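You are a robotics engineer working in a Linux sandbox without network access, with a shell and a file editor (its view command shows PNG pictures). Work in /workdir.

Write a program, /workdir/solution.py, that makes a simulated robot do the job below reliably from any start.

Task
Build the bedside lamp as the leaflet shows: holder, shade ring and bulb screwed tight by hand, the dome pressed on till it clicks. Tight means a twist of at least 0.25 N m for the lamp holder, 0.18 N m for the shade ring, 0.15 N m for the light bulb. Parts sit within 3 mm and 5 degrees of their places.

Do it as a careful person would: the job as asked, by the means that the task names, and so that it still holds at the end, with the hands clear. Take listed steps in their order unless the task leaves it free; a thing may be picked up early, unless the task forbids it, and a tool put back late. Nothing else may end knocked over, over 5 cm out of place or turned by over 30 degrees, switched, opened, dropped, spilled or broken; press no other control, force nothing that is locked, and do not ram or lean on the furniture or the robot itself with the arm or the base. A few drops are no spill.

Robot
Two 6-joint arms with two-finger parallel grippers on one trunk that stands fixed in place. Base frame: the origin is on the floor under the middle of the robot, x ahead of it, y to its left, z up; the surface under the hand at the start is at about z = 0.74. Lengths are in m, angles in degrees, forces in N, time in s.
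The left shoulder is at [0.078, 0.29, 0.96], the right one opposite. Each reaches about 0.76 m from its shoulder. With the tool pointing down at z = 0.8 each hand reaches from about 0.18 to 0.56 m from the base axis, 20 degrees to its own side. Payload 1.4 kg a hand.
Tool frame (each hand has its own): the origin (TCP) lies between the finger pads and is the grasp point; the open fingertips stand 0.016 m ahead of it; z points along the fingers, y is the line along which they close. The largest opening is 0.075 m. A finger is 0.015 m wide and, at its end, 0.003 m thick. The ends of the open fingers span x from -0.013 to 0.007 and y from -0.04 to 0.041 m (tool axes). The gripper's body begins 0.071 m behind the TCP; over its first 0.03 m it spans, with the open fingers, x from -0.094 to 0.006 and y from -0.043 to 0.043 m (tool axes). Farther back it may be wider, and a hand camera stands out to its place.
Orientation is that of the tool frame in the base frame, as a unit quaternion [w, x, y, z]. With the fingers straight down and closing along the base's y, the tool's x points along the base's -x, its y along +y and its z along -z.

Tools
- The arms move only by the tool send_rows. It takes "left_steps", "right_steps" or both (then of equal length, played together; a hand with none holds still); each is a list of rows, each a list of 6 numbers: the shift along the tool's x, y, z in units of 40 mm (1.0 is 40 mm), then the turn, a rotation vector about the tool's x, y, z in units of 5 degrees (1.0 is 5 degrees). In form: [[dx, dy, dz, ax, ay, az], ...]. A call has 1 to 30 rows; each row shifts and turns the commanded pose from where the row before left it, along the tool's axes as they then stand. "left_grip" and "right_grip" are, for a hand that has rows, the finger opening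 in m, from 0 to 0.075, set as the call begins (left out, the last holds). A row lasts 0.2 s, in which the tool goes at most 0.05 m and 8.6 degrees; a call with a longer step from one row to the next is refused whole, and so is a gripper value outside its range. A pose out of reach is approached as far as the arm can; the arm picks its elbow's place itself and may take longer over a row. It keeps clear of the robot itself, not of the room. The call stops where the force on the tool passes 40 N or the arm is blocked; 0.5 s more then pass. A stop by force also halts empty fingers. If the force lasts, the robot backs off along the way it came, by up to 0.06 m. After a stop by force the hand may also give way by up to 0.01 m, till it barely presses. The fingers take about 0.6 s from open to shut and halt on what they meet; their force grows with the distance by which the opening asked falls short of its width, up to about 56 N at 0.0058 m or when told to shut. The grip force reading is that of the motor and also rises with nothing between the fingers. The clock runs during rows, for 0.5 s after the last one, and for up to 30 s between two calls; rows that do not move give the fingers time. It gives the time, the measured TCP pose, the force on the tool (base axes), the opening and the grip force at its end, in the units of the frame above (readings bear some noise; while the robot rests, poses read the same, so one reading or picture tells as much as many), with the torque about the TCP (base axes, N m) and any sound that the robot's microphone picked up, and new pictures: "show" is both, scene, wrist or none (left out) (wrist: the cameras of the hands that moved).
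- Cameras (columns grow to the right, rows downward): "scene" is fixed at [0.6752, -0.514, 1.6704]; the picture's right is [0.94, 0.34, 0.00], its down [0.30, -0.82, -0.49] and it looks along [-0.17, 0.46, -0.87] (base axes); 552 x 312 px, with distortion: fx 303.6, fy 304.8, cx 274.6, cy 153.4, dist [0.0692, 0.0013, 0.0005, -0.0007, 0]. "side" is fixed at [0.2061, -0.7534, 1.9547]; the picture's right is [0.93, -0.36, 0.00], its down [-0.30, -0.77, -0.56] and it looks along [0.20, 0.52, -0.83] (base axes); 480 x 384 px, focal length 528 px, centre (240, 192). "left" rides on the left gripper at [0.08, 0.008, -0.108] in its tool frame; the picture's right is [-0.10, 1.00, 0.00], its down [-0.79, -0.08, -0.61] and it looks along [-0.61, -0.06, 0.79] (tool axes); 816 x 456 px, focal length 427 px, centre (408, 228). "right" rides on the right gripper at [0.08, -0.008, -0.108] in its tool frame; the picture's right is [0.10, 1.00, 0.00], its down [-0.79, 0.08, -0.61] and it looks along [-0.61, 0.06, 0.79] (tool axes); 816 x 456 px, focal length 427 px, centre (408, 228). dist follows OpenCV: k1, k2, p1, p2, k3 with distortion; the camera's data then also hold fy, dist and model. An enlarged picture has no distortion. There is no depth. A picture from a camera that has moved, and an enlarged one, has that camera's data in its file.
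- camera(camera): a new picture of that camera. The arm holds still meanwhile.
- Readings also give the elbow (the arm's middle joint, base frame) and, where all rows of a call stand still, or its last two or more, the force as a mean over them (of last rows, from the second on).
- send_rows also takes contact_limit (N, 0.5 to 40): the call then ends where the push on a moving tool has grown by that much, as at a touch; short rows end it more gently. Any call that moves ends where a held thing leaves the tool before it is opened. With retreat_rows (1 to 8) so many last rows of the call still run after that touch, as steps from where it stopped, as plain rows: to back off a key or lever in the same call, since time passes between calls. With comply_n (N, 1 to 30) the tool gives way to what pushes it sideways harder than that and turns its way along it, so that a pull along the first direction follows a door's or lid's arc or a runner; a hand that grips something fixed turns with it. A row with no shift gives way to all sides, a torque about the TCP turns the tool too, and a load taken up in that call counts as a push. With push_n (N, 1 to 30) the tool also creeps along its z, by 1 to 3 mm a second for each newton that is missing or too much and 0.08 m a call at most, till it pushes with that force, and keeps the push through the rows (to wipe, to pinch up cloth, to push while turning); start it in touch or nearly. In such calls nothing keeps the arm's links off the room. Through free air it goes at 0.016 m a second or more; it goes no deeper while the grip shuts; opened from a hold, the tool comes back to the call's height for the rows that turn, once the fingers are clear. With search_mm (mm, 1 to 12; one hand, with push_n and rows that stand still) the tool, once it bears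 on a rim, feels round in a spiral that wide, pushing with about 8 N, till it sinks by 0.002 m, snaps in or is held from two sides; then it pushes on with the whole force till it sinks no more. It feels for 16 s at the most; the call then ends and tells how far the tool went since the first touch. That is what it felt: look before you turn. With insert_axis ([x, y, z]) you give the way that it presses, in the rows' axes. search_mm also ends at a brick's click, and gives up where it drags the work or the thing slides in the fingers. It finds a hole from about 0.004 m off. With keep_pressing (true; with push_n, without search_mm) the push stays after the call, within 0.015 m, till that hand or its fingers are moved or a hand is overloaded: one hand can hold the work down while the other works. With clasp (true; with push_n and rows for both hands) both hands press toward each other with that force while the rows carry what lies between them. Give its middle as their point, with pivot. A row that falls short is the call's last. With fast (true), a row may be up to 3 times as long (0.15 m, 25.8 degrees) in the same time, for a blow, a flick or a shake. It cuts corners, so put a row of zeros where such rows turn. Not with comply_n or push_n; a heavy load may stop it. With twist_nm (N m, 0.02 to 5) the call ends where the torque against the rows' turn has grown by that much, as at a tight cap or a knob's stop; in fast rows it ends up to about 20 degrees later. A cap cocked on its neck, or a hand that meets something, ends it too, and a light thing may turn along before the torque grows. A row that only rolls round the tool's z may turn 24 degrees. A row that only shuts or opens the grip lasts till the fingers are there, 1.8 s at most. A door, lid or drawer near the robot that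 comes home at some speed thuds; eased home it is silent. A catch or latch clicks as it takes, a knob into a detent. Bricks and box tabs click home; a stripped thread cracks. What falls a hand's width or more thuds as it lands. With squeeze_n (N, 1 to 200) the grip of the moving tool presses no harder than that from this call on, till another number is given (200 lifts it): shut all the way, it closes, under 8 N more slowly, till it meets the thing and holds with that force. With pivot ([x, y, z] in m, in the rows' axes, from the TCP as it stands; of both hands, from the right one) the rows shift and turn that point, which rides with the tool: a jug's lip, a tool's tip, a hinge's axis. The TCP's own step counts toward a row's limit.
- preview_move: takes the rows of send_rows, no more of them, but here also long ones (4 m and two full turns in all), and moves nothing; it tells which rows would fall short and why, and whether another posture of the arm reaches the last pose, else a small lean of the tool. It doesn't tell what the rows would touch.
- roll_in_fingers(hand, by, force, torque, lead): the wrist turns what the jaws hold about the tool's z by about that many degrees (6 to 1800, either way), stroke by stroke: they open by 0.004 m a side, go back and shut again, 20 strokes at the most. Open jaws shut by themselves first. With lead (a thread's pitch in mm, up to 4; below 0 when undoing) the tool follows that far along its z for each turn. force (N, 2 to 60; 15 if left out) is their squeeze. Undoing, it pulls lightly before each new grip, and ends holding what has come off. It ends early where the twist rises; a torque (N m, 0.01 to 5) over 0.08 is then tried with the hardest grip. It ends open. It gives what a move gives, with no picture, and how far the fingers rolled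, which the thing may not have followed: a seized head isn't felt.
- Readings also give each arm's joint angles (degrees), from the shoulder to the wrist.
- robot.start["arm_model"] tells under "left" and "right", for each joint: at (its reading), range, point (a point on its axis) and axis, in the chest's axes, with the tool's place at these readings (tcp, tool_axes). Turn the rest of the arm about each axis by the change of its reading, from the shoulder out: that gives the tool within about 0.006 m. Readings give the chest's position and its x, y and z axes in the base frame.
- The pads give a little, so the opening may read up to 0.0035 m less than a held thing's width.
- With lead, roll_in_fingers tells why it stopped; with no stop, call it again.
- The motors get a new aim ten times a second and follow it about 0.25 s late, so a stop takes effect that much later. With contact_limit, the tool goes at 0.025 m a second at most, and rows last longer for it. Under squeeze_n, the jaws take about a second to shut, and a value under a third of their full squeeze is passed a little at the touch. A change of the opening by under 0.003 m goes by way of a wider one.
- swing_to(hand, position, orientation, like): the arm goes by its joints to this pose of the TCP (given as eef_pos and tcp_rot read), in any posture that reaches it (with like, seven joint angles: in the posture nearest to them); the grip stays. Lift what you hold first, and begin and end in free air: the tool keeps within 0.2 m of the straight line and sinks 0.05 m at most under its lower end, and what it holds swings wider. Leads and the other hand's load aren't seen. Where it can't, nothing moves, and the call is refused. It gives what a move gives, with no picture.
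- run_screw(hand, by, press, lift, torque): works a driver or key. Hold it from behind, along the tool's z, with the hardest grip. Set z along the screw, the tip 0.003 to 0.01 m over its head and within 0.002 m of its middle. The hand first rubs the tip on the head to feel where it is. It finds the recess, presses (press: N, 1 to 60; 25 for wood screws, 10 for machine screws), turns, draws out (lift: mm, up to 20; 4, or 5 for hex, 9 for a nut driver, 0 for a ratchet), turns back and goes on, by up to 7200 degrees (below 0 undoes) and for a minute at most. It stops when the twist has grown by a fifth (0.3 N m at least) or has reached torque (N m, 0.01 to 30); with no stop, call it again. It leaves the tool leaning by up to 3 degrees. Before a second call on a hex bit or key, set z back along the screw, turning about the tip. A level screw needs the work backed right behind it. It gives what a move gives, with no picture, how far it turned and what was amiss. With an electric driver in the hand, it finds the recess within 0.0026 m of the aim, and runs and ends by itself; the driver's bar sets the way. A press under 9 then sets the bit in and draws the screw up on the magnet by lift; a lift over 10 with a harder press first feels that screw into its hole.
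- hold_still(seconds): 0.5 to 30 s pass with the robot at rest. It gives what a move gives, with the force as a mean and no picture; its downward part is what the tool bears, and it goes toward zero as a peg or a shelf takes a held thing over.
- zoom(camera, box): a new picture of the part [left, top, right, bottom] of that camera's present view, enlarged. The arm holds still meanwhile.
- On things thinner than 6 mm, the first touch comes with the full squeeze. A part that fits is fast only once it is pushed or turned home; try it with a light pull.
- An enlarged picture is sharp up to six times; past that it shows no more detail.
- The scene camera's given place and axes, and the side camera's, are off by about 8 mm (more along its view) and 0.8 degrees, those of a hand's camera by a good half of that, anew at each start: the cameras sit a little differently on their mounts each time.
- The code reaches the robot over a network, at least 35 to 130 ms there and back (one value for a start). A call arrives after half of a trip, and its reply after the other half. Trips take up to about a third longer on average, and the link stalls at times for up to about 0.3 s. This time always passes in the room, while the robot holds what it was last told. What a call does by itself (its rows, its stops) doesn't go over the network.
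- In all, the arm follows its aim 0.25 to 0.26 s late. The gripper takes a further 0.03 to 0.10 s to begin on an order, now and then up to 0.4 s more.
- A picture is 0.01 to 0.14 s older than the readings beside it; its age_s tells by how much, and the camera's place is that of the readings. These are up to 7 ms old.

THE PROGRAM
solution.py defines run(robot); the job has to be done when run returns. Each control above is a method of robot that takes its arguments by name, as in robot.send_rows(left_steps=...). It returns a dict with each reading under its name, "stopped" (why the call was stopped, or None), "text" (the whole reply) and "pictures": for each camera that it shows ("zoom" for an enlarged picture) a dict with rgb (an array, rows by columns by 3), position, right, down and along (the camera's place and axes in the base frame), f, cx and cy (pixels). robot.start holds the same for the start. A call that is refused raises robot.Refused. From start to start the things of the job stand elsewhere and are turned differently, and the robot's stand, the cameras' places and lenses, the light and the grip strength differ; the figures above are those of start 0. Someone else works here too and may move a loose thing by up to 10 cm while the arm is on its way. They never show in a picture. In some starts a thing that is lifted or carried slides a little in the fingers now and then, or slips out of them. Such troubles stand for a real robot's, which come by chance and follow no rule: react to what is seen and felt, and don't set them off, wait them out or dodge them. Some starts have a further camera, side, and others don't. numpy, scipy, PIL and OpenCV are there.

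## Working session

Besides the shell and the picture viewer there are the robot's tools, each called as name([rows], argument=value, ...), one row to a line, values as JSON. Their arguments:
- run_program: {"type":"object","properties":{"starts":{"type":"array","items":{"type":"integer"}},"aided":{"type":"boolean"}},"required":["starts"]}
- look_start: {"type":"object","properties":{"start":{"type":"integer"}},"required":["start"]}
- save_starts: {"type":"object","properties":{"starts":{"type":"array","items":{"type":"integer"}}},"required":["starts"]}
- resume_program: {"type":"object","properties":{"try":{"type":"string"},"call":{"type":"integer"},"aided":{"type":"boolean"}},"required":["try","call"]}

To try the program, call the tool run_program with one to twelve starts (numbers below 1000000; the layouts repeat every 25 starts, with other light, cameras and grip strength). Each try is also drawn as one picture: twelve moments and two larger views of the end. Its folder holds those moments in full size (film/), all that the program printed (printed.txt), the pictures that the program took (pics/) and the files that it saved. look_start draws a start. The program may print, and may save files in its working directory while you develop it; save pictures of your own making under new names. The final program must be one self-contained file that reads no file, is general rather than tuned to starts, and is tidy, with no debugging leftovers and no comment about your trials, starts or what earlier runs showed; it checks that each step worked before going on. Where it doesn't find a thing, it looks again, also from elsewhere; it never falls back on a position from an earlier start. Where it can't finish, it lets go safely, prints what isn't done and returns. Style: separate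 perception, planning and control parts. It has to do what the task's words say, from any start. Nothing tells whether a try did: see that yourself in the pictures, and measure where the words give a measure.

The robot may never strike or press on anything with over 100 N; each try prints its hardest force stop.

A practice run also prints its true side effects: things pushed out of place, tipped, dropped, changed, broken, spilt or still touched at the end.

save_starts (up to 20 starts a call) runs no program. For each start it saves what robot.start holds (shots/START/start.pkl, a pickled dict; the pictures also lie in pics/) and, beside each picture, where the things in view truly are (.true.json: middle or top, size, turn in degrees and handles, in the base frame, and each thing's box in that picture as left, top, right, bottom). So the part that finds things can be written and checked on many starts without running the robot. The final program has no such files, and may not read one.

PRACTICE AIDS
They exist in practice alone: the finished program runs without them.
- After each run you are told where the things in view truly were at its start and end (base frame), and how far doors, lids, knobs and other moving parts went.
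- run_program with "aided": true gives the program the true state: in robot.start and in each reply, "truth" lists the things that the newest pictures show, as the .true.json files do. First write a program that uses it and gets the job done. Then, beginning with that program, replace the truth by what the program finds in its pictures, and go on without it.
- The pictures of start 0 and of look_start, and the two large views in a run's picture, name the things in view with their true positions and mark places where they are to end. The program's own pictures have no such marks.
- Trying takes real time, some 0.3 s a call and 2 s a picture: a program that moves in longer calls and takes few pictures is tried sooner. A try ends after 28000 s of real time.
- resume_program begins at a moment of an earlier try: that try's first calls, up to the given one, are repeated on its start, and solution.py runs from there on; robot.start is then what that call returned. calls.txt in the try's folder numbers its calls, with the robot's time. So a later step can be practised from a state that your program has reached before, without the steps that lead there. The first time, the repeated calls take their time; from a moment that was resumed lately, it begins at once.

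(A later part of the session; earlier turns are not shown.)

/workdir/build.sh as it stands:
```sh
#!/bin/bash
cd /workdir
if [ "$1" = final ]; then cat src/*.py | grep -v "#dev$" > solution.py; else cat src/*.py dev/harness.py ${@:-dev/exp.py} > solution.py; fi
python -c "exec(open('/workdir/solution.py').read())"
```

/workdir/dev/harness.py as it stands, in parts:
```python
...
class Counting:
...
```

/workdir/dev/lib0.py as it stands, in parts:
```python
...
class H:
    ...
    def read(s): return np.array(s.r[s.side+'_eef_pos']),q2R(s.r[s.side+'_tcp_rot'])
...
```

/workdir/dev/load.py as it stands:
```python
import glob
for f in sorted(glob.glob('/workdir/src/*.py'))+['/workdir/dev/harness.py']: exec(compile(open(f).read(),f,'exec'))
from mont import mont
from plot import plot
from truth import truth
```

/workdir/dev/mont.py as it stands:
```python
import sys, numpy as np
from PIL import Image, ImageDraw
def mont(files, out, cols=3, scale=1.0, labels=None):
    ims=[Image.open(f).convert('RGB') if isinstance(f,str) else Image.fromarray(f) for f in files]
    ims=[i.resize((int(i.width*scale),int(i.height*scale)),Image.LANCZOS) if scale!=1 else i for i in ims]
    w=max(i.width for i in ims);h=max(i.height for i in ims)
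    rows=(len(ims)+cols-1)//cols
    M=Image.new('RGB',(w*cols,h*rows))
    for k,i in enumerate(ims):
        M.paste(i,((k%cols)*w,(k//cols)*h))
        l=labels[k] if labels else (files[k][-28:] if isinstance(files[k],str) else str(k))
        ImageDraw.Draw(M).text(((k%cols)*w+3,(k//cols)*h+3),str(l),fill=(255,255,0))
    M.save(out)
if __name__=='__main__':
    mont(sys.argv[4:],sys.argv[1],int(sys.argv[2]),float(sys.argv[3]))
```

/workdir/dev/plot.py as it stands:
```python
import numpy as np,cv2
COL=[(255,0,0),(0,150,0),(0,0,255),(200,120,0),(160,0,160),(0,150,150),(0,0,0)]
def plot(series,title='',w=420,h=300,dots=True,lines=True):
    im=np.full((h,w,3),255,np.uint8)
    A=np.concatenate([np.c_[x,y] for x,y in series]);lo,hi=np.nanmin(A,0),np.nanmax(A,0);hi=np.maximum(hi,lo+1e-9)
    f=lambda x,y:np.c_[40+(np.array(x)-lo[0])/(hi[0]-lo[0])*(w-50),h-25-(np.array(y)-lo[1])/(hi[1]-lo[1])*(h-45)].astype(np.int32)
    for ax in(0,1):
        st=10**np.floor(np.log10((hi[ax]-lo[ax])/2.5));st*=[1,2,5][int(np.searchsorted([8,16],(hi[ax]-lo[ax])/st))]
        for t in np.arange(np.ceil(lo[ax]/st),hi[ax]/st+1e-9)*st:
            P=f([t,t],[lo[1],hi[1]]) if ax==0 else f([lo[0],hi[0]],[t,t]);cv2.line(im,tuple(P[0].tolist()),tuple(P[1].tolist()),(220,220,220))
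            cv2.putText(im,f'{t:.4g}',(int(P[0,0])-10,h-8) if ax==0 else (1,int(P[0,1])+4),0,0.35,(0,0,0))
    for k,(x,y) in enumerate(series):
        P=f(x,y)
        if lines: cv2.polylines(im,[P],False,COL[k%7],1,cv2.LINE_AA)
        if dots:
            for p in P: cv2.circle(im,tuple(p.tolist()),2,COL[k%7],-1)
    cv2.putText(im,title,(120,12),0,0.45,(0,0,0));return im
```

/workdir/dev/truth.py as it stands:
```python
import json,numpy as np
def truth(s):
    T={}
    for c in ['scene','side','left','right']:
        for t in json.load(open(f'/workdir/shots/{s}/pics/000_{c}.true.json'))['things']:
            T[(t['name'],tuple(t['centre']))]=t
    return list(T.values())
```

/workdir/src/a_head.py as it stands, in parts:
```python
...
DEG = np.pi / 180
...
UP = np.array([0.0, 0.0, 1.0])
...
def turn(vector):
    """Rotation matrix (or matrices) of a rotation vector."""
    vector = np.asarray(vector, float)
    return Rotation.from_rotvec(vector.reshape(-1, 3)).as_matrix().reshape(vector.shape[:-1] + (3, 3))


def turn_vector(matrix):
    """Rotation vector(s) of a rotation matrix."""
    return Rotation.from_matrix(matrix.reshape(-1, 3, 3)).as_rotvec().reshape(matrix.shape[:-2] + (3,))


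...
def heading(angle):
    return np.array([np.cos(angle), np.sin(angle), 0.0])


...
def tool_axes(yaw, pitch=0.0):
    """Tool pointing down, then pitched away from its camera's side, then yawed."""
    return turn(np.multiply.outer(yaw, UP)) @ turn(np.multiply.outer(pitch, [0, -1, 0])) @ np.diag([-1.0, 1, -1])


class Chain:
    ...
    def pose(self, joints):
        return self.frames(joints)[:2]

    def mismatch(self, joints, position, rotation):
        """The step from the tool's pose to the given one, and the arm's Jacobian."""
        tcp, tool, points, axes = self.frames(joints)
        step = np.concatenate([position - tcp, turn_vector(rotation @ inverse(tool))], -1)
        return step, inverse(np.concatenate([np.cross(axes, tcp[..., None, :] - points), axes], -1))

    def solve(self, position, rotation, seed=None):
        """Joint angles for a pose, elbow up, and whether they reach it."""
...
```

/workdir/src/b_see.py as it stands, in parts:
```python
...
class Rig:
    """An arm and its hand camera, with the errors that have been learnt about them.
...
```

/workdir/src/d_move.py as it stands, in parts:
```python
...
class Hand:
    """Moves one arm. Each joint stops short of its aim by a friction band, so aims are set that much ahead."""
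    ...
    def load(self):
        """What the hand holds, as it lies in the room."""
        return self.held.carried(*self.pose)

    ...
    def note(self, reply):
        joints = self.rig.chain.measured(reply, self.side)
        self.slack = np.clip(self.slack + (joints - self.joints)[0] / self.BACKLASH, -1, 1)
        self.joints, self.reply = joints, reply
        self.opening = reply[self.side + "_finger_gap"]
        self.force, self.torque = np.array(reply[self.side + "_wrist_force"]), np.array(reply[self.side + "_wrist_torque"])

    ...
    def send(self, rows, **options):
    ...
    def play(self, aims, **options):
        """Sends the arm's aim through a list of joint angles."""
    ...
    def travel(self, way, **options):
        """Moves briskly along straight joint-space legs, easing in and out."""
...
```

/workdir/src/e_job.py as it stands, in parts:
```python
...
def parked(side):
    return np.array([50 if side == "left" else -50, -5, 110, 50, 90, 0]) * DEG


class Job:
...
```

```bash
cd /workdir; cat > dev/an9.py <<'E'
exec(open('/workdir/dev/load.py').read())
import pickle
np.set_printoptions(precision=2)
out=pickle.load(open('runs/026_start1/out.pkl','rb'))
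st=pickle.load(open('shots/1/start.pkl','rb'))
rig=Rig(st,'left');c=rig.chain
for k,(tag,aim,q,F,M) in enumerate(out):
    p,R=c.pose(q);J=c.mismatch(q,p,R)[1]
    tau=J.T@np.r_[F,M]
    pa,Ra=c.pose(aim)
    if k<36 or k%4==0: print(tag,(aim-q)/DEG,tau,(pa-p)*1000,turn_vector(Ra@R.T)/DEG)
E
OMP_NUM_THREADS=1 python dev/an9.py
```

```text
all14 [0.42 1.14 0.74 0.9  0.52 0.24] [-0.84 -0.93 -0.55 -0.08  0.27 -0.13] [ -7.7   -2.26 -14.88] [0.35 2.78 0.04]
all14 [0.15 1.14 1.16 0.53 0.42 0.14] [-0.15 -0.6  -0.29  0.    0.02 -0.05] [ -8.05  -0.13 -16.81] [0.31 2.83 0.17]
all14 [0.35 1.15 0.92 0.58 0.41 0.37] [-0.23 -0.6  -0.58 -0.29  0.03 -0.07] [ -7.24  -2.09 -15.56] [0.2  2.65 0.17]
all14 [0.47 1.19 0.34 0.59 0.63 0.43] [-0.13 -0.31 -0.29 -0.16 -0.   -0.01] [ -4.7   -2.51 -12.53] [0.36 2.11 0.2 ]
all14 [0.56 1.25 0.25 0.62 0.72 0.52] [ 0.21 -0.59 -0.54 -0.25 -0.07  0.01] [ -4.49  -3.13 -12.59] [0.39 2.12 0.24]
all14 [ 0.26  1.4   0.85 -0.11  0.43  0.24] [-0.12 -0.64 -0.64 -0.35  0.   -0.02] [ -4.27  -1.2  -16.3 ] [0.27 2.15 0.15]
all14 [ 0.34  1.46  0.54 -0.09  0.51  0.15] [-0.69 -0.33 -0.59 -0.44  0.24 -0.12] [ -3.02  -1.53 -14.98] [0.38 1.91 0.03]
all14 [ 0.36  1.89  0.74 -0.11  0.41  0.34] [ 0.24 -0.74 -0.41 -0.06 -0.13 -0.05] [ -3.98  -2.12 -19.63] [0.21 2.51 0.14]
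all14 [0.52 1.88 0.57 0.03 0.55 0.55] [-0.8  -0.72 -0.59 -0.23  0.24 -0.09] [ -3.8   -3.33 -18.76] [0.23 2.47 0.22]
all14 [ 0.49  1.95  0.55 -0.19  0.62  0.43] [-0.12 -0.59 -0.83 -0.52  0.04 -0.09] [ -2.87  -2.76 -18.96] [0.35 2.3  0.18]
all14 [ 0.3   2.06  0.38 -0.37  0.42  0.22] [-0.38 -0.4  -0.48 -0.29  0.1  -0.03] [ -1.5   -1.57 -18.65] [0.27 2.07 0.09]
all7 [ 0.53  2.05  0.12 -0.12  0.52  0.53] [-0.27 -0.77 -0.95 -0.56  0.07 -0.09] [ -1.35  -3.47 -17.38] [0.21 2.05 0.18]
all7 [ 0.39  2.1   0.66 -0.48  0.72  0.33] [-0.06 -0.61 -0.46 -0.16  0.   -0.04] [ -2.28  -1.49 -20.46] [0.48 2.28 0.24]
all7 [ 0.54  2.16  0.65 -0.58  0.82  0.43] [ 0.12 -0.74 -0.72 -0.36 -0.06 -0.05] [ -1.82  -2.55 -20.7 ] [0.52 2.22 0.23]
all7 [ 0.41  2.15  0.21 -0.11  0.62  0.44] [-0.17 -0.66 -0.87 -0.54  0.03 -0.09] [ -1.8   -2.04 -18.7 ] [0.34 2.24 0.28]
all7 [ 0.35  2.16  0.23 -0.19  0.42  0.55] [ 0.1  -0.6  -0.98 -0.66 -0.03 -0.04] [ -1.58  -2.21 -18.81] [0.12 2.19 0.33]
all7 [ 0.45  2.15  0.93 -0.39  0.53  0.46] [-0.6  -0.67 -0.76 -0.41  0.16 -0.07] [ -3.77  -2.69 -22.51] [0.25 2.68 0.2 ]
all7 [ 0.65  2.2  -0.19  0.04  0.62  0.48] [-0.29 -0.66 -0.82 -0.49  0.08 -0.07] [ -0.71  -4.17 -17.02] [0.32 2.04 0.06]
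all7 [ 0.64  2.3  -0.13  0.02  0.63  0.55] [-0.14 -0.48 -0.67 -0.42  0.01 -0.05] [ -0.95  -4.12 -18.25] [0.29 2.2  0.13]
all7 [ 0.35  2.35 -0.56  0.2   0.42  0.44] [ 0.19 -0.99 -1.33 -0.79 -0.1  -0.  ] [  0.21  -2.12 -16.36] [0.17 1.98 0.24]
all7 [ 0.54  2.3   0.93 -0.73  0.54  0.52] [-0.32 -0.73 -0.66 -0.3   0.07 -0.08] [ -2.52  -3.45 -23.31] [0.23 2.5  0.18]
all7 [0.41 2.51 0.23 0.08 0.51 0.45] [-0.11 -0.72 -0.88 -0.5   0.01 -0.04] [ -2.85  -2.34 -22.12] [0.24 2.82 0.24]
all3 [ 0.55  2.51 -0.13  0.21  0.54  0.45] [-0.3  -0.49 -0.54 -0.3   0.1  -0.07] [ -1.77  -3.5  -20.21] [0.26 2.58 0.1 ]
all3 [ 0.56  2.31  1.07 -0.48  0.61  0.42] [-0.05 -0.55 -0.4  -0.15 -0.   -0.05] [ -4.07  -3.34 -24.54] [0.34 2.89 0.11]
all3 [ 0.55  2.33  0.36 -0.21  0.64  0.44] [-0.11 -0.71 -0.48 -0.16 -0.   -0.08] [ -2.13  -3.2  -20.98] [0.36 2.47 0.14]
all3 [ 0.63  2.31  0.57 -0.18  0.63  0.54] [-0.35 -0.55 -0.31 -0.04  0.11 -0.08] [ -3.15  -4.04 -22.03] [0.3  2.69 0.14]
all3 [ 0.26  2.35 -0.57  0.31  0.51  0.44] [ 0.07 -0.14 -0.66 -0.58 -0.03 -0.01] [ -0.23  -1.1  -16.51] [0.25 2.09 0.37]
all3 [ 0.26  2.56 -0.36 -0.09  0.51  0.34] [-0.28 -0.48 -0.58 -0.33  0.07 -0.03] [  0.37  -1.02 -18.88] [0.3  2.11 0.28]
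all3 [ 0.34  2.56 -1.16  0.59  0.42  0.44] [-0.07 -0.31 -0.7  -0.55  0.03 -0.04] [  1.18  -2.04 -15.14] [0.17 1.98 0.24]
all3 [ 0.32  2.39  0.64 -0.1   0.52  0.25] [-0.45 -0.48 -0.24 -0.02  0.15 -0.08] [ -3.8   -1.45 -23.25] [0.34 2.92 0.14]
all3 [ 0.36  2.41 -0.66  0.48  0.6   0.54] [-0.41 -0.76 -0.78 -0.41  0.13 -0.07] [ -0.54  -1.72 -16.71] [0.29 2.23 0.4 ]
all3 [ 0.36  2.55 -0.77  0.41  0.54  0.33] [-0.1  -0.83 -0.63 -0.2   0.02 -0.05] [  0.14  -1.72 -17.12] [0.33 2.19 0.19]
all3 [ 0.63  2.55 -0.54  0.34  0.64  0.33] [-0.1  -0.59 -0.61 -0.32  0.04 -0.07] [ -0.56  -3.76 -18.4 ] [ 0.41  2.35 -0.03]
w6 [ 0.38  1.6  -1.46  0.3   0.65 -0.08] [-0.55  0.17  0.   -0.11  0.16 -0.02] [ 4.39 -1.28 -5.17] [ 0.61  0.43 -0.13]
w6 [ 0.33  1.61 -1.47  0.39  0.63 -0.09] [-0.03  0.02  0.01 -0.04 -0.01 -0.01] [ 4.04 -0.93 -5.36] [ 0.59  0.53 -0.1 ]
w6 [ 0.36  1.63 -1.46  0.28  0.71 -0.01] [ 0.12 -0.12 -0.31 -0.27 -0.08  0.06] [ 4.44 -1.02 -5.42] [ 0.62  0.45 -0.03]
w6 [ 0.27  1.64 -1.44  0.24  0.73 -0.01] [-0.09 -0.33 -0.6  -0.45  0.02 -0.01] [ 4.53 -0.23 -5.55] [0.64 0.44 0.07]
w6 [ 0.3   1.72 -1.43 -0.1   0.72 -0.03] [-0.13 -0.13 -0.32 -0.28  0.   -0.01] [ 5.8  -0.43 -5.83] [0.64 0.19 0.02]
w3 [ 0.31  1.8  -1.47  0.48  0.72  0.  ] [ 0.11 -0.37 -1.2  -1.   -0.09  0.04] [ 3.57 -0.57 -7.06] [0.62 0.82 0.05]
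w3 [ 0.19  1.85 -1.47 -0.51  0.71  0.01] [ 0.18  0.69  0.59  0.2  -0.09  0.  ] [ 7.55  0.41 -6.11] [ 0.62 -0.12  0.16]
w3 [ 0.24  1.88 -1.44 -0.09  0.71  0.02] [-0.22  0.21  0.12 -0.    0.02  0.03] [ 5.7  -0.01 -7.08] [0.61 0.35 0.12]
w1 [ 0.36  1.88 -1.43 -0.06  0.73  0.01] [ 0.4  -0.22 -0.25 -0.14 -0.16  0.04] [ 5.58 -0.92 -7.21] [0.63 0.39 0.01]
w1 [ 0.27  1.89 -1.53  0.22  0.73 -0.01] [ 0.22  0.01 -0.24 -0.27 -0.1   0.07] [ 4.88 -0.23 -7.07] [0.64 0.58 0.07]
w1 [ 0.28  1.92 -1.55 -0.23  0.72 -0.  ] [-0.09  0.2   0.41  0.24  0.02  0.04] [ 6.77 -0.31 -6.6 ] [0.63 0.14 0.06]
w3s [ 0.19  1.98 -1.53  0.33  0.53 -0.02] [ 0.29 -0.3  -0.48 -0.33 -0.12  0.05] [ 4.39 -0.11 -8.  ] [0.47 0.78 0.05]
w3s [ 0.27  1.97 -1.53  0.13  0.55 -0.  ] [-0.33  0.38  0.49  0.27  0.06 -0.02] [ 5.21 -0.71 -7.6 ] [ 0.47  0.57 -0.  ]
w3s [ 0.28  2.   -1.53  0.43  0.52  0.01] [-0.49  0.06 -0.23 -0.29  0.16 -0.04] [ 3.97 -0.91 -8.28] [ 0.44  0.9  -0.02]
```

```bash
cd /workdir; cat > dev/exp.py <<'E'
def run(robot):
    import os
    start=int(os.getcwd().split('start')[-1])
    robot=Counting(robot);job=Job(robot);h=job.hands[0];out=[]
    job.hands[1].travel([parked('right')])
    R,z,p=.5,.93,30
    q0=h.rig.solve(h.rig.base*[1,1,0]+heading(0)*R+UP*z,tool_axes(0.,p*DEG))[0];h.travel([q0]);p0,R0=h.rig.chain.pose(q0)
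    def probe(sign,n=3):
        end=q0+h.band*sign;far=q0-(h.band+1*DEG)*sign
        h.play(np.vstack([np.linspace(h.aim,far,n+1)[1:],[far],np.linspace(far,end,n+1)[1:],[end]]))
        return (h.joints-q0)/DEG
    np.set_printoptions(precision=2)
    for k in range(9):
        a=probe(1);b=probe(-1)
        print(h.reply['clock'],'mid',(a+b)/2,'half',h.band/DEG-(a-b)/2)
        h.play([q0])
        if start==0: h.note(robot.hold_still(seconds=25))
        if start==1:
            for _ in range(4): h.play([q0]*30)
        if start==2:
            for _ in range(4): h.play(q0+np.sin(np.arange(1,31)/30*2*np.pi)[:,None]*np.array([3,0,0,0,0,0])*DEG)
        if start==3:
            for _ in range(4): h.play(q0+np.sin(np.arange(1,31)/30*2*np.pi)[:,None]*np.array([0,2,2,2,0,0])*DEG)
E
./build.sh
```

```text
(no output)
```

run_program(starts=[0,1,2,3])

```text
start 0: the program ran to its end; ended at 288 s after 38 calls; force stops 0; side effects: none; picture: runs/027_start0/film.png
truly, at the start (base frame, m): lamp foot middle [0.622, 0.121, 0.811], turned 14.0 degrees; foot cover middle [0.36, 0.1, 0.757], turned 83.0 degrees; brass collar middle [0.552, 0.283, 0.745], turned -154.0 degrees; wooden sleeve middle [0.516, 0.233, 0.76], turned 163.0 degrees; green bead middle [0.494, 0.093, 0.752], turned 42.0 degrees; brass collar middle [0.597, 0.344, 0.745], turned -72.0 degrees; dark spacer middle [0.328, -0.015, 0.745], turned 16.0 degrees; lamp shade middle [0.644, -0.146, 0.76], turned -93.0 degrees; lamp holder middle [0.339, -0.125, 0.762], turned -37.0 degrees; shade ring middle [0.494, -0.125, 0.748], turned -123.0 degrees; light bulb middle [0.451, -0.297, 0.778], turned 32.0 degrees; opal dome middle [0.621, -0.361, 0.778], turned 13.0 degrees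; bulb stand middle [0.345, -0.22, 0.751], turned -90.0 degrees
truly, at the end (base frame, m): lamp foot middle [0.622, 0.121, 0.811], turned 14.0 degrees; foot cover middle [0.36, 0.1, 0.757], turned 83.0 degrees; brass collar middle [0.552, 0.283, 0.745], turned -154.0 degrees; wooden sleeve middle [0.516, 0.233, 0.76], turned 163.0 degrees; green bead middle [0.494, 0.093, 0.752], turned 42.0 degrees; brass collar middle [0.597, 0.344, 0.745], turned -72.0 degrees; dark spacer middle [0.328, -0.015, 0.745], turned 16.0 degrees; lamp shade middle [0.644, -0.146, 0.76], turned -93.0 degrees; lamp holder middle [0.339, -0.125, 0.762], turned -37.0 degrees; shade ring middle [0.494, -0.125, 0.748], turned -123.0 degrees; light bulb middle [0.451, -0.297, 0.778], turned 32.0 degrees; opal dome middle [0.621, -0.361, 0.778], turned 13.0 degrees; leaflet middle [0.846, 0.04, 0.873], turned -87.0 degrees; bulb stand middle [0.345, -0.22, 0.751], turned -90.0 degrees
14.6 mid [-0.02  0.18  0.14  0.06 -0.01  0.05] half [0.26 1.44 0.96 0.91 0.71 0.49]
45.4 mid [ 0.01  0.04  0.09  0.01 -0.02 -0.08] half [0.35 1.41 0.7  1.14 0.72 0.54]
76.4 mid [ 0.02  0.09  0.44 -0.19  0.05  0.11] half [0.41 1.34 1.34 0.64 0.75 0.55]
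107.2 mid [ 0.01  0.23  0.68 -0.33 -0.03 -0.12] half [0.33 1.51 0.4  1.19 0.77 0.54]
138.1 mid [ 0.09 -0.3   0.88 -0.53  0.14  0.14] half [0.36 1.31 0.82 1.01 0.66 0.59]
168.9 mid [-0.02  0.03  0.49 -0.17  0.04 -0.2 ] half [0.31 1.23 0.68 1.13 0.67 0.54]
199.8 mid [ 0.04 -0.17  1.05 -0.57  0.18 -0.05] half [0.44 1.4  0.74 0.93 0.71 0.61]
230.6 mid [ 0.11  0.17  0.33 -0.24  0.03 -0.12] half [0.38 1.28 1.15 0.98 0.67 0.59]
261.4 mid [ 0.15 -0.49  1.14 -0.63  0.2  -0.09] half [0.43 1.4  0.13 1.38 0.72 0.53]

start 1: the program ran to its end; ended at 294 s after 65 calls; force stops 0; side effects: none; picture: runs/027_start1/film.png
truly, at the start (base frame, m): lamp foot middle [0.592, -0.075, 0.811], turned 105.0 degrees; foot cover middle [0.331, 0.02, 0.757], turned 34.0 degrees; brass collar middle [0.564, 0.245, 0.745], turned -131.0 degrees; wooden sleeve middle [0.368, 0.251, 0.76], turned 137.0 degrees; green bead middle [0.467, -0.102, 0.752], turned -67.0 degrees; brass collar middle [0.489, 0.049, 0.745], turned -70.0 degrees; dark spacer middle [0.447, 0.357, 0.745], turned -163.0 degrees; lamp shade middle [0.533, -0.24, 0.76], turned -82.0 degrees; lamp holder middle [0.351, -0.124, 0.762], turned 100.0 degrees; shade ring middle [0.402, -0.244, 0.748], turned -20.0 degrees; light bulb middle [0.299, -0.39, 0.778], turned 53.0 degrees; opal dome middle [0.445, -0.46, 0.778], turned -145.0 degrees; bulb stand middle [0.295, -0.27, 0.751], turned -90.0 degrees
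truly, at the end (base frame, m): lamp foot middle [0.592, -0.075, 0.811], turned 105.0 degrees; foot cover middle [0.331, 0.02, 0.757], turned 34.0 degrees; brass collar middle [0.564, 0.245, 0.745], turned -131.0 degrees; wooden sleeve middle [0.368, 0.251, 0.76], turned 137.0 degrees; green bead middle [0.467, -0.102, 0.752], turned -67.0 degrees; brass collar middle [0.489, 0.049, 0.745], turned -70.0 degrees; dark spacer middle [0.447, 0.357, 0.745], turned -163.0 degrees; lamp shade middle [0.533, -0.24, 0.76], turned -82.0 degrees; lamp holder middle [0.351, -0.124, 0.762], turned 100.0 degrees; shade ring middle [0.402, -0.244, 0.748], turned -20.0 degrees; light bulb middle [0.299, -0.39, 0.778], turned 53.0 degrees; opal dome middle [0.445, -0.46, 0.778], turned -145.0 degrees; bulb stand middle [0.295, -0.27, 0.751], turned -90.0 degrees; leaflet middle [0.799, -0.03, 0.873], turned -92.0 degrees
12.9 mid [ 0.1   0.33 -0.57  0.47  0.01  0.01] half [0.33 1.48 0.59 1.2  0.64 0.54]
44.5 mid [ 0.02  0.05  0.63 -0.27  0.09  0.14] half [0.49 1.15 1.39 0.73 0.8  0.6 ]
76.2 mid [ 0.08  0.01  0.74 -0.47  0.01 -0.01] half [0.28 1.3  0.88 1.13 0.72 0.44]
108.0 mid [-0.01 -0.33  1.11 -0.7   0.02 -0.03] half [0.42 1.48 0.57 0.81 0.77 0.48]
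139.7 mid [ 0.22  0.22  0.3  -0.09  0.2   0.19] half [0.43 1.56 0.37 0.99 0.72 0.55]
171.4 mid [-0.1   0.11  0.55 -0.4  -0.   -0.1 ] half [0.47 1.5  0.69 0.99 0.73 0.63]
203.1 mid [ 0.11  0.18  0.48 -0.29  0.2   0.11] half [0.37 1.23 0.92 1.13 0.71 0.45]
234.9 mid [ 0.02  0.26  0.37 -0.24 -0.03 -0.05] half [0.62 1.38 0.83 0.76 0.77 0.69]
266.6 mid [ 0.06  0.18  0.39 -0.17  0.11  0.03] half [0.42 0.89 1.58 0.66 0.71 0.6 ]

start 2: the program ran to its end; ended at 295 s after 65 calls; force stops 0; side effects: none; picture: runs/027_start2/film.png
truly, at the start (base frame, m): lamp foot middle [0.594, -0.022, 0.811], turned 157.0 degrees; foot cover middle [0.331, 0.165, 0.757], turned 114.0 degrees; brass collar middle [0.528, 0.227, 0.745], turned 22.0 degrees; wooden sleeve middle [0.486, 0.173, 0.76], turned -12.0 degrees; green bead middle [0.458, 0.066, 0.752], turned -12.0 degrees; brass collar middle [0.378, 0.377, 0.745], turned 161.0 degrees; dark spacer middle [0.272, -0.02, 0.745], turned 55.0 degrees; lamp shade middle [0.564, -0.201, 0.76], turned 168.0 degrees; lamp holder middle [0.372, -0.111, 0.762], turned -141.0 degrees; shade ring middle [0.271, -0.123, 0.748], turned 176.0 degrees; light bulb middle [0.343, -0.389, 0.778], turned -60.0 degrees; opal dome middle [0.507, -0.436, 0.778], turned 37.0 degrees; bulb stand middle [0.295, -0.27, 0.751], turned -90.0 degrees
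truly, at the end (base frame, m): lamp foot middle [0.594, -0.022, 0.811], turned 157.0 degrees; foot cover middle [0.331, 0.165, 0.757], turned 114.0 degrees; brass collar middle [0.528, 0.227, 0.745], turned 22.0 degrees; wooden sleeve middle [0.486, 0.173, 0.76], turned -12.0 degrees; green bead middle [0.458, 0.066, 0.752], turned -12.0 degrees; brass collar middle [0.378, 0.377, 0.745], turned 161.0 degrees; dark spacer middle [0.272, -0.02, 0.745], turned 55.0 degrees; lamp shade middle [0.564, -0.201, 0.76], turned 168.0 degrees; lamp holder middle [0.372, -0.111, 0.762], turned -141.0 degrees; shade ring middle [0.271, -0.123, 0.748], turned 176.0 degrees; light bulb middle [0.343, -0.389, 0.778], turned -60.0 degrees; opal dome middle [0.507, -0.436, 0.778], turned 37.0 degrees; leaflet middle [0.798, -0.06, 0.873], turned -93.0 degrees
13.9 mid [ 0.14  0.24  0.29  0.06  0.02 -0.01] half [0.1  1.15 1.41 0.7  0.62 0.55]
45.6 mid [ 0.01  0.52 -0.65  0.26 -0.09 -0.11] half [0.29 1.39 0.75 1.18 0.8  0.38]
77.3 mid [ 0.15  0.94 -1.11  0.55  0.11  0.  ] half [0.32 1.24 0.79 1.1  0.81 0.44]
109.0 mid [ 0.    1.34 -1.79  0.66  0.01 -0.09] half [0.24 1.35 0.7  1.01 0.71 0.44]
140.8 mid [ 0.02  1.77 -2.1   0.86  0.   -0.19] half [0.46 1.12 1.1  0.89 0.83 0.43]
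172.5 mid [ 0.07  2.03 -2.95  1.13  0.16 -0.03] half [0.35 1.09 1.16 0.82 0.86 0.59]
204.2 mid [ 0.05  2.55 -3.59  1.31  0.07 -0.15] half [0.39 1.33 0.81 0.96 0.78 0.48]
236.0 mid [ 0.11  2.95 -4.44  1.7   0.2  -0.14] half [0.29 1.09 0.48 1.07 0.81 0.49]
267.7 mid [-0.03  3.49 -5.48  2.12  0.08 -0.19] half [0.35 1.34 0.81 0.94 0.78 0.42]

start 3: the program ran to its end; ended at 293 s after 65 calls; force stops 0; side effects: none; picture: runs/027_start3/film.png
truly, at the start (base frame, m): lamp foot middle [0.528, -0.125, 0.811], turned 144.0 degrees; foot cover middle [0.33, -0.024, 0.757], turned 19.0 degrees; brass collar middle [0.51, 0.252, 0.745], turned 152.0 degrees; wooden sleeve middle [0.325, 0.221, 0.76], turned 167.0 degrees; green bead middle [0.445, 0.136, 0.752], turned 41.0 degrees; brass collar middle [0.338, 0.137, 0.745], turned 44.0 degrees; dark spacer middle [0.494, 0.06, 0.745], turned 16.0 degrees; lamp shade middle [0.543, -0.347, 0.76], turned -44.0 degrees; lamp holder middle [0.373, -0.212, 0.762], turned 107.0 degrees; shade ring middle [0.372, -0.291, 0.748], turned -83.0 degrees; light bulb middle [0.242, -0.205, 0.778], turned -94.0 degrees; opal dome middle [0.331, -0.458, 0.778], turned -65.0 degrees; bulb stand middle [0.295, -0.27, 0.751], turned -90.0 degrees
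truly, at the end (base frame, m): lamp foot middle [0.528, -0.125, 0.811], turned 144.0 degrees; foot cover middle [0.33, -0.024, 0.757], turned 19.0 degrees; brass collar middle [0.51, 0.252, 0.745], turned 152.0 degrees; wooden sleeve middle [0.325, 0.221, 0.76], turned 167.0 degrees; green bead middle [0.445, 0.136, 0.752], turned 41.0 degrees; brass collar middle [0.338, 0.137, 0.745], turned 44.0 degrees; dark spacer middle [0.494, 0.06, 0.745], turned 16.0 degrees; lamp shade middle [0.543, -0.347, 0.76], turned -44.0 degrees; lamp holder middle [0.373, -0.212, 0.762], turned 107.0 degrees; shade ring middle [0.372, -0.291, 0.748], turned -83.0 degrees; light bulb middle [0.242, -0.205, 0.778], turned -94.0 degrees; opal dome middle [0.331, -0.458, 0.778], turned -65.0 degrees; bulb stand middle [0.295, -0.27, 0.751], turned -90.0 degrees; leaflet middle [0.751, 0.004, 0.873], turned -89.0 degrees
13.9 mid [-0.02  0.07  0.32 -0.07 -0.05  0.02] half [0.39 1.3  1.08 0.68 0.77 0.73]
45.4 mid [ 0.1   0.01  0.54  0.16  0.06 -0.04] half [0.27 1.35 0.9  0.9  0.55 0.7 ]
76.7 mid [ 0.01 -0.34  0.31  0.22  0.06 -0.04] half [0.29 1.26 0.51 1.1  0.67 0.69]
108.2 mid [ 0.01 -0.4   0.6   0.36  0.11 -0.04] half [0.25 1.23 0.99 0.83 0.62 0.71]
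139.6 mid [ 0.04 -0.64  0.63  0.33  0.11  0.  ] half [0.41 1.26 0.6  0.99 0.72 0.75]
171.0 mid [ 0.1  -0.89  0.49  0.66  0.06 -0.04] half [0.32 1.12 1.26 0.7  0.67 0.7 ]
202.6 mid [ 0.09 -1.08  0.63  0.68  0.1  -0.05] half [0.33 1.09 1.16 0.62 0.71 0.7 ]
233.9 mid [ 0.21 -1.19  0.48  1.19  0.24 -0.03] half [0.34 1.2  0.76 0.95 0.57 0.78]
265.5 mid [ 0.16 -1.52  0.9   0.96  0.19 -0.06] half [0.29 1.16 0.81 0.95 0.64 0.69]
```

```bash
cd /workdir; cat > dev/an9.py <<'E'
exec(open('/workdir/dev/load.py').read())
import pickle
np.set_printoptions(precision=2)
st=pickle.load(open('shots/1/start.pkl','rb'))
rig=Rig(st,'left');c=rig.chain
q0=rig.solve(rig.base*[1,1,0]+heading(0)*.5+UP*.93,tool_axes(0.,30*DEG))[0]
band=np.array([0.36, 1.0, 0.9, 1.05, 0.52, 0.44]) * DEG
class H: pass
h=H();h.rig=rig
def sim(aims,mode):
    rows=Hand.rows(h,aims)[0];p,R=c.pose(aims[0]);p0,R0=p,R;Rp=R
    if mode[0]=='r': rows=rows.round(int(mode[1]))
    for r in rows:
        s,t=r[:3]*.04,r[3:]*5*DEG
        Rn=R@turn(t)
        p=p+{'after':Rn,'lag':Rp,'mid':R@turn(t/2)}.get(mode,R)@s
        Rp=R;R=Rn
    J=c.mismatch(aims[0],p0,R0)[1]
    d=np.r_[p-p0,turn_vector(R@R0.T)]
    return np.linalg.solve(J,d)/DEG,(p-p0)*1000
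S=np.sin(np.arange(0,31)/30*2*np.pi)[:,None]
def man(n,mask=np.ones(6),back=.6):
    end=q0+band*mask;far=q0-(band+back*DEG)*mask
    return np.vstack([end,np.linspace(end,far,n+1)[1:],[far],np.linspace(far,end,n+1)[1:],[end]])
for tag,aims,N in (('J1 obs 0 3.3 -5.6 2.1',q0+S*np.array([3,0,0,0,0,0])*DEG,32),('J234 obs -1.5 .6 1.0',q0+S*np.array([0,2,2,2,0,0])*DEG,32),('all14 obs -.95 .4 1.2',man(14),10),('all7 -.45',man(7),11),('all3 -.05',man(3),11)):
    print(tag)
    for mode in('r2','r3','r4','after','lag','mid'):
        a,b=sim(aims,mode);print('  ',mode,a*N,b*N)
E
OMP_NUM_THREADS=1 python dev/an9.py
```

```text
J1 obs 0 3.3 -5.6 2.1
   r2 [ 0.    3.54 -5.56  2.03  0.    0.  ] [14.27  0.   -0.14]
   r3 [ 0.    1.46 -1.14 -0.32  0.    0.  ] [ 5.49  0.   -5.13]
   r4 [ 0.    0.04 -0.07  0.04  0.    0.  ] [0.15 0.   0.06]
   after [-0.   -7.12 11.27 -4.15 -0.   -0.  ] [-28.75   0.     0.  ]
   lag [  0.     6.5  -10.28   3.78   0.     0.  ] [26.22 -0.    0.  ]
   mid [-0.   -3.56  5.64 -2.07 -0.   -0.  ] [-14.37   0.     0.  ]
J234 obs -1.5 .6 1.0
   r2 [ 0.    3.3  -8.22  4.91  0.    0.  ] [14.35  0.   13.13]
   r3 [ 0.    0.29 -0.43  0.14  0.    0.  ] [ 1.17  0.   -0.13]
   r4 [-0.   -0.04  0.1  -0.06 -0.   -0.  ] [-0.17 -0.   -0.16]
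   after [ -0.   -17.77  19.21  -1.45  -0.    -0.  ] [-68.62  -0.    39.03]
   lag [ -0.    16.21 -17.53   1.32  -0.    -0.  ] [ 62.61   0.   -35.62]
   mid [-0.   -8.88  9.61 -0.72 -0.   -0.  ] [-34.31  -0.    19.52]
all14 obs -.95 .4 1.2
   r2 [-0.    0.97 -1.07  0.1  -0.   -0.  ] [ 3.72 -0.01 -2.09]
   r3 [ 0.01  0.44 -0.03 -0.41  0.    0.01] [ 1.46 -0.08 -2.95]
   r4 [-0.    0.01 -0.02  0.01 -0.   -0.  ] [0.04 0.01 0.03]
   after [-0.01 -1.96  2.19 -0.23 -0.01 -0.01] [-7.54  0.17  4.14]
   lag [ 0.01  1.82 -2.03  0.21  0.01  0.01] [ 7.01 -0.15 -3.85]
   mid [-0.01 -0.98  1.09 -0.11 -0.   -0.01] [-3.77  0.08  2.07]
all7 -.45
   r2 [ 0.02  2.12 -2.35  0.23  0.01  0.02] [ 8.13 -0.2  -4.53]
   r3 [ 0.02  0.02  0.03 -0.05  0.01  0.02] [ 0.05 -0.15 -0.27]
   r4 [-0.   -0.01  0.03 -0.01 -0.   -0.  ] [-0.06  0.02 -0.02]
   after [-0.03 -4.32  4.82 -0.5  -0.01 -0.03] [-16.59   0.36   9.11]
   lag [ 0.03  3.7  -4.13  0.43  0.01  0.03] [14.23 -0.31 -7.81]
   mid [-0.02 -2.16  2.41 -0.25 -0.01 -0.01] [-8.3   0.18  4.56]
all3 -.05
   r2 [ 0.04 -0.65 -0.66  1.31  0.02  0.03] [-1.84 -0.29  7.45]
   r3 [ 0.05  0.05 -0.07  0.02  0.02  0.04] [ 0.2  -0.36 -0.04]
   r4 [ 0.   -0.01  0.01 -0.    0.    0.  ] [-0.03 -0.02 -0.  ]
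   after [ -0.08 -10.07  11.24  -1.17  -0.03  -0.07] [-38.71   0.85  21.25]
   lag [ 0.05  6.71 -7.49  0.78  0.02  0.05] [ 25.82  -0.57 -14.18]
   mid [-0.04 -5.03  5.62 -0.59 -0.02 -0.03] [-19.36   0.42  10.63]
```

```bash
cd /workdir; cat > dev/exp.py <<'E'
def run(robot):
    robot=Counting(robot);job=Job(robot);h=job.hands[0];out=[]
    np.set_printoptions(precision=2)
    def go(row,n,**kw):
        p0,R0=h.rig.chain.pose(h.joints)
        for _ in range(n): h.send([row]*30,**kw)
        p,R=h.rig.chain.pose(h.joints)
        print(row,n,'want',np.array(row)*30*n*[40,40,40,5,5,5],'got',(p-p0)@R0*1000,turn_vector(R0.T@R)/DEG)
    go([0,-.02,0,0,0,0],1)
    go([0,-.004,0,0,0,0],5)
    go([0,-.006,0,0,0,0],5)
    go([0,-.014,0,0,0,0],2)
    go([0,0,0,0,0,.02],1)
    go([0,0,0,0,0,.004],5)
    go([0,0,0,0,0,.006],5)
    go([0,0,0,0,0,.014],5)
    go([0,0,0,0,0,.0004],10)
    go([0,0,0,0,0,.0006],10)
E
./build.sh
```

```text
(no output)
```

run_program(starts=[0])

```text
start 0: the program ran to its end; ended at 324 s after 49 calls; force stops 0; side effects: none; picture: runs/028_start0/film.png
truly, at the start (base frame, m): lamp foot middle [0.622, 0.121, 0.811], turned 14.0 degrees; foot cover middle [0.36, 0.1, 0.757], turned 83.0 degrees; brass collar middle [0.552, 0.283, 0.745], turned -154.0 degrees; wooden sleeve middle [0.516, 0.233, 0.76], turned 163.0 degrees; green bead middle [0.494, 0.093, 0.752], turned 42.0 degrees; brass collar middle [0.597, 0.344, 0.745], turned -72.0 degrees; dark spacer middle [0.328, -0.015, 0.745], turned 16.0 degrees; lamp shade middle [0.644, -0.146, 0.76], turned -93.0 degrees; lamp holder middle [0.339, -0.125, 0.762], turned -37.0 degrees; shade ring middle [0.494, -0.125, 0.748], turned -123.0 degrees; light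 bulb middle [0.451, -0.297, 0.778], turned 32.0 degrees; opal dome middle [0.621, -0.361, 0.778], turned 13.0 degrees; bulb stand middle [0.345, -0.22, 0.751], turned -90.0 degrees
truly, at the end (base frame, m): lamp foot middle [0.622, 0.121, 0.811], turned 14.0 degrees; foot cover middle [0.36, 0.1, 0.757], turned 83.0 degrees; brass collar middle [0.552, 0.283, 0.745], turned -154.0 degrees; wooden sleeve middle [0.516, 0.233, 0.76], turned 163.0 degrees; green bead middle [0.494, 0.093, 0.752], turned 42.0 degrees; brass collar middle [0.597, 0.344, 0.745], turned -72.0 degrees; dark spacer middle [0.328, -0.015, 0.745], turned 16.0 degrees; lamp shade middle [0.644, -0.146, 0.76], turned -93.0 degrees; lamp holder middle [0.339, -0.125, 0.762], turned -37.0 degrees; shade ring middle [0.494, -0.125, 0.748], turned -123.0 degrees; light bulb middle [0.451, -0.297, 0.778], turned 32.0 degrees; opal dome middle [0.621, -0.361, 0.778], turned 13.0 degrees; bulb stand middle [0.345, -0.22, 0.751], turned -90.0 degrees
[0, -0.02, 0, 0, 0, 0] 1 want [  0. -24.   0.   0.   0.   0.] got [  0.51 -21.17  -0.39] [ 0.36 -0.4   0.1 ]
[0, -0.004, 0, 0, 0, 0] 5 want [  0. -24.   0.   0.   0.   0.] got [ -0.96 -30.07   0.01] [ 0.03  0.07 -0.05]
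[0, -0.006, 0, 0, 0, 0] 5 want [  0. -36.   0.   0.   0.   0.] got [  1.15 -29.02  -0.97] [ 0.02  0.08 -0.01]
[0, -0.014, 0, 0, 0, 0] 2 want [  0.  -33.6   0.    0.    0.    0. ] got [ -1.71 -37.05  -1.25] [ 0.27 -0.15  0.06]
[0, 0, 0, 0, 0, 0.02] 1 want [0. 0. 0. 0. 0. 3.] got [ 1.56 -0.46  0.32] [-0.09  0.08  2.08]
[0, 0, 0, 0, 0, 0.004] 5 want [0. 0. 0. 0. 0. 3.] got [-0.02 -0.92  0.01] [-0.02  0.02  2.73]
[0, 0, 0, 0, 0, 0.006] 5 want [0.  0.  0.  0.  0.  4.5] got [0.94 1.33 0.39] [-0.04  0.01  4.09]
[0, 0, 0, 0, 0, 0.014] 5 want [ 0.   0.   0.   0.   0.  10.5] got [1.65 3.54 0.62] [-0.1   0.06  8.45]
[0, 0, 0, 0, 0, 0.0004] 10 want [0.  0.  0.  0.  0.  0.6] got [ 1.7  -1.27  0.66] [-0.1   0.24  0.43]
[0, 0, 0, 0, 0, 0.0006] 10 want [0.  0.  0.  0.  0.  0.9] got [ 0.38 -0.2   0.3 ] [-0.1   0.03  0.21]
```

```bash
cd /workdir; cat > dev/exp.py <<'E'
def run(robot):
    robot=Counting(robot);job=Job(robot);h=job.hands[0];out=[]
    h.send([[0,-.3,0,0,0,0]]*3)
    print(h.reply['text'])
    r=robot.preview_move(left_steps=[[0,0,0,0,0,0]]);print({k:v for k,v in r.items()})
    r=robot.preview_move(left_steps=[[-20,0,0,0,0,0]]);print({k:v for k,v in r.items()})
    print([k for k in dir(robot.r) if not k.startswith('_')])
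E
./build.sh
```

```text
(no output)
```

run_program(starts=[0])

```text
start 0: the program ran to its end; ended at 1 s after 3 calls; force stops 0; side effects: none; picture: runs/029_start0/film.png
truly, at the start (base frame, m): lamp foot middle [0.622, 0.121, 0.811], turned 14.0 degrees; foot cover middle [0.36, 0.1, 0.757], turned 83.0 degrees; brass collar middle [0.552, 0.283, 0.745], turned -154.0 degrees; wooden sleeve middle [0.516, 0.233, 0.76], turned 163.0 degrees; green bead middle [0.494, 0.093, 0.752], turned 42.0 degrees; brass collar middle [0.597, 0.344, 0.745], turned -72.0 degrees; dark spacer middle [0.328, -0.015, 0.745], turned 16.0 degrees; lamp shade middle [0.644, -0.146, 0.76], turned -93.0 degrees; lamp holder middle [0.339, -0.125, 0.762], turned -37.0 degrees; shade ring middle [0.494, -0.125, 0.748], turned -123.0 degrees; light bulb middle [0.451, -0.297, 0.778], turned 32.0 degrees; opal dome middle [0.621, -0.361, 0.778], turned 13.0 degrees; bulb stand middle [0.345, -0.22, 0.751], turned -90.0 degrees
truly, at the end (base frame, m): lamp foot middle [0.622, 0.121, 0.811], turned 14.0 degrees; foot cover middle [0.36, 0.1, 0.757], turned 83.0 degrees; brass collar middle [0.552, 0.283, 0.745], turned -154.0 degrees; wooden sleeve middle [0.516, 0.233, 0.76], turned 163.0 degrees; green bead middle [0.494, 0.093, 0.752], turned 42.0 degrees; brass collar middle [0.597, 0.344, 0.745], turned -72.0 degrees; dark spacer middle [0.328, -0.015, 0.745], turned 16.0 degrees; lamp shade middle [0.644, -0.146, 0.76], turned -93.0 degrees; lamp holder middle [0.339, -0.125, 0.762], turned -37.0 degrees; shade ring middle [0.494, -0.125, 0.748], turned -123.0 degrees; light bulb middle [0.451, -0.297, 0.778], turned 32.0 degrees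; opal dome middle [0.621, -0.361, 0.778], turned 13.0 degrees; bulb stand middle [0.345, -0.22, 0.751], turned -90.0 degrees
clock: 1.2
left_eef_pos: [0.3008, 0.11, 0.9632]
left_tcp_rot: [0.005, 0.007, 1.0, -0.011]
left_wrist_force: [-2.5, 2.6, -1.7]
left_wrist_torque: [-0.01, -0.05, -0.05]
left_finger_gap: 0.0752
left_grip_force: 0.0
left_joint angles: [33.4, 14.4, 0.0, 92.0, 72.4, 89.2, 32.7]
left_elbow: [0.1307, 0.2559, 1.2174]
right_eef_pos: [0.31, -0.1191, 0.9865]
right_tcp_rot: [-0.001, -0.005, 1.0, 0.006]
right_wrist_force: [-0.7, -0.3, -0.7]
right_wrist_torque: [-0.01, -0.01, 0.02]
right_finger_gap: 0.0752
right_grip_force: 0.0
right_joint angles: [31.4, 16.0, 0.0, 84.8, 78.9, 89.3, 30.7]
right_elbow: [0.1407, -0.2522, 1.2168]
left joints allow a turn about the tool's z of: [160.0, -80.0]
chest position: [0.0001, 0.0001, 0.96]
chest axes: [[1.0, 0.0, 0.0], [0.0, 1.0, 0.0], [0.0, 0.0, 1.0]]
{'stopped': None, 'text': 'every row is in reach', 'every row is in reach': '', 'pictures': {}}
{'stopped': None, 'text': 'left hand would fall short: row 1 (row 1: joint 4 at its end (1 is at the shoulder); short by 0.678 m and 0.0 degrees; no clear posture reaches the last pose from here)', 'left hand would fall short': 'row 1 (row 1: joint 4 at its end (1 is at the shoulder); short by 0.678 m and 0.0 degrees; no clear posture reaches the last pose from here)', 'pictures': {}}
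['Refused', 'start']
```

```bash
cd /workdir; cat > dev/exp.py <<'E'
def run(robot):
    import os
    start=int(os.getcwd().split('start')[-1])
    robot=Counting(robot);job=Job(robot);h=job.hands[0];out=[]
    job.hands[1].travel([parked('right')])
    q0=h.rig.solve(h.rig.base*[1,1,0]+heading(0)*.4+UP*.98,tool_axes(0.,30*DEG))[0]
    np.set_printoptions(precision=2)
    def go(k,v,n=10):
        h.travel([q0]);row=np.eye(6)[k]
        h.send([row*(.1 if k<3 else .4)]*3);h.send([-row*(.1 if k<3 else .4)]*8);h.send([row*(.05 if k<3 else .2)]*10)
        p0,R0=h.rig.chain.pose(h.joints)
        for _ in range(n): h.send([row*v]*30)
        p,R=h.rig.chain.pose(h.joints)
        got=np.r_[(p-p0)@R0*1000,turn_vector(R0.T@R)/DEG]
        print(k,v,'per row %.5f'%(got[k]/(40 if k<3 else 5)/30/n),'got',got)
        h.aim=h.joints
    if start==0:
        for v in (.001,.0015,.003,.0035,.004): go(1,v)
    if start==1:
        for v in (.001,.002,.004,.006,.0075,.011,.014,.017): go(5,v)
    if start==2:
        for v in (.001,.002,.004,.006,.0075,.011,.014): go(4,v)
E
./build.sh
```

```text
(no output)
```

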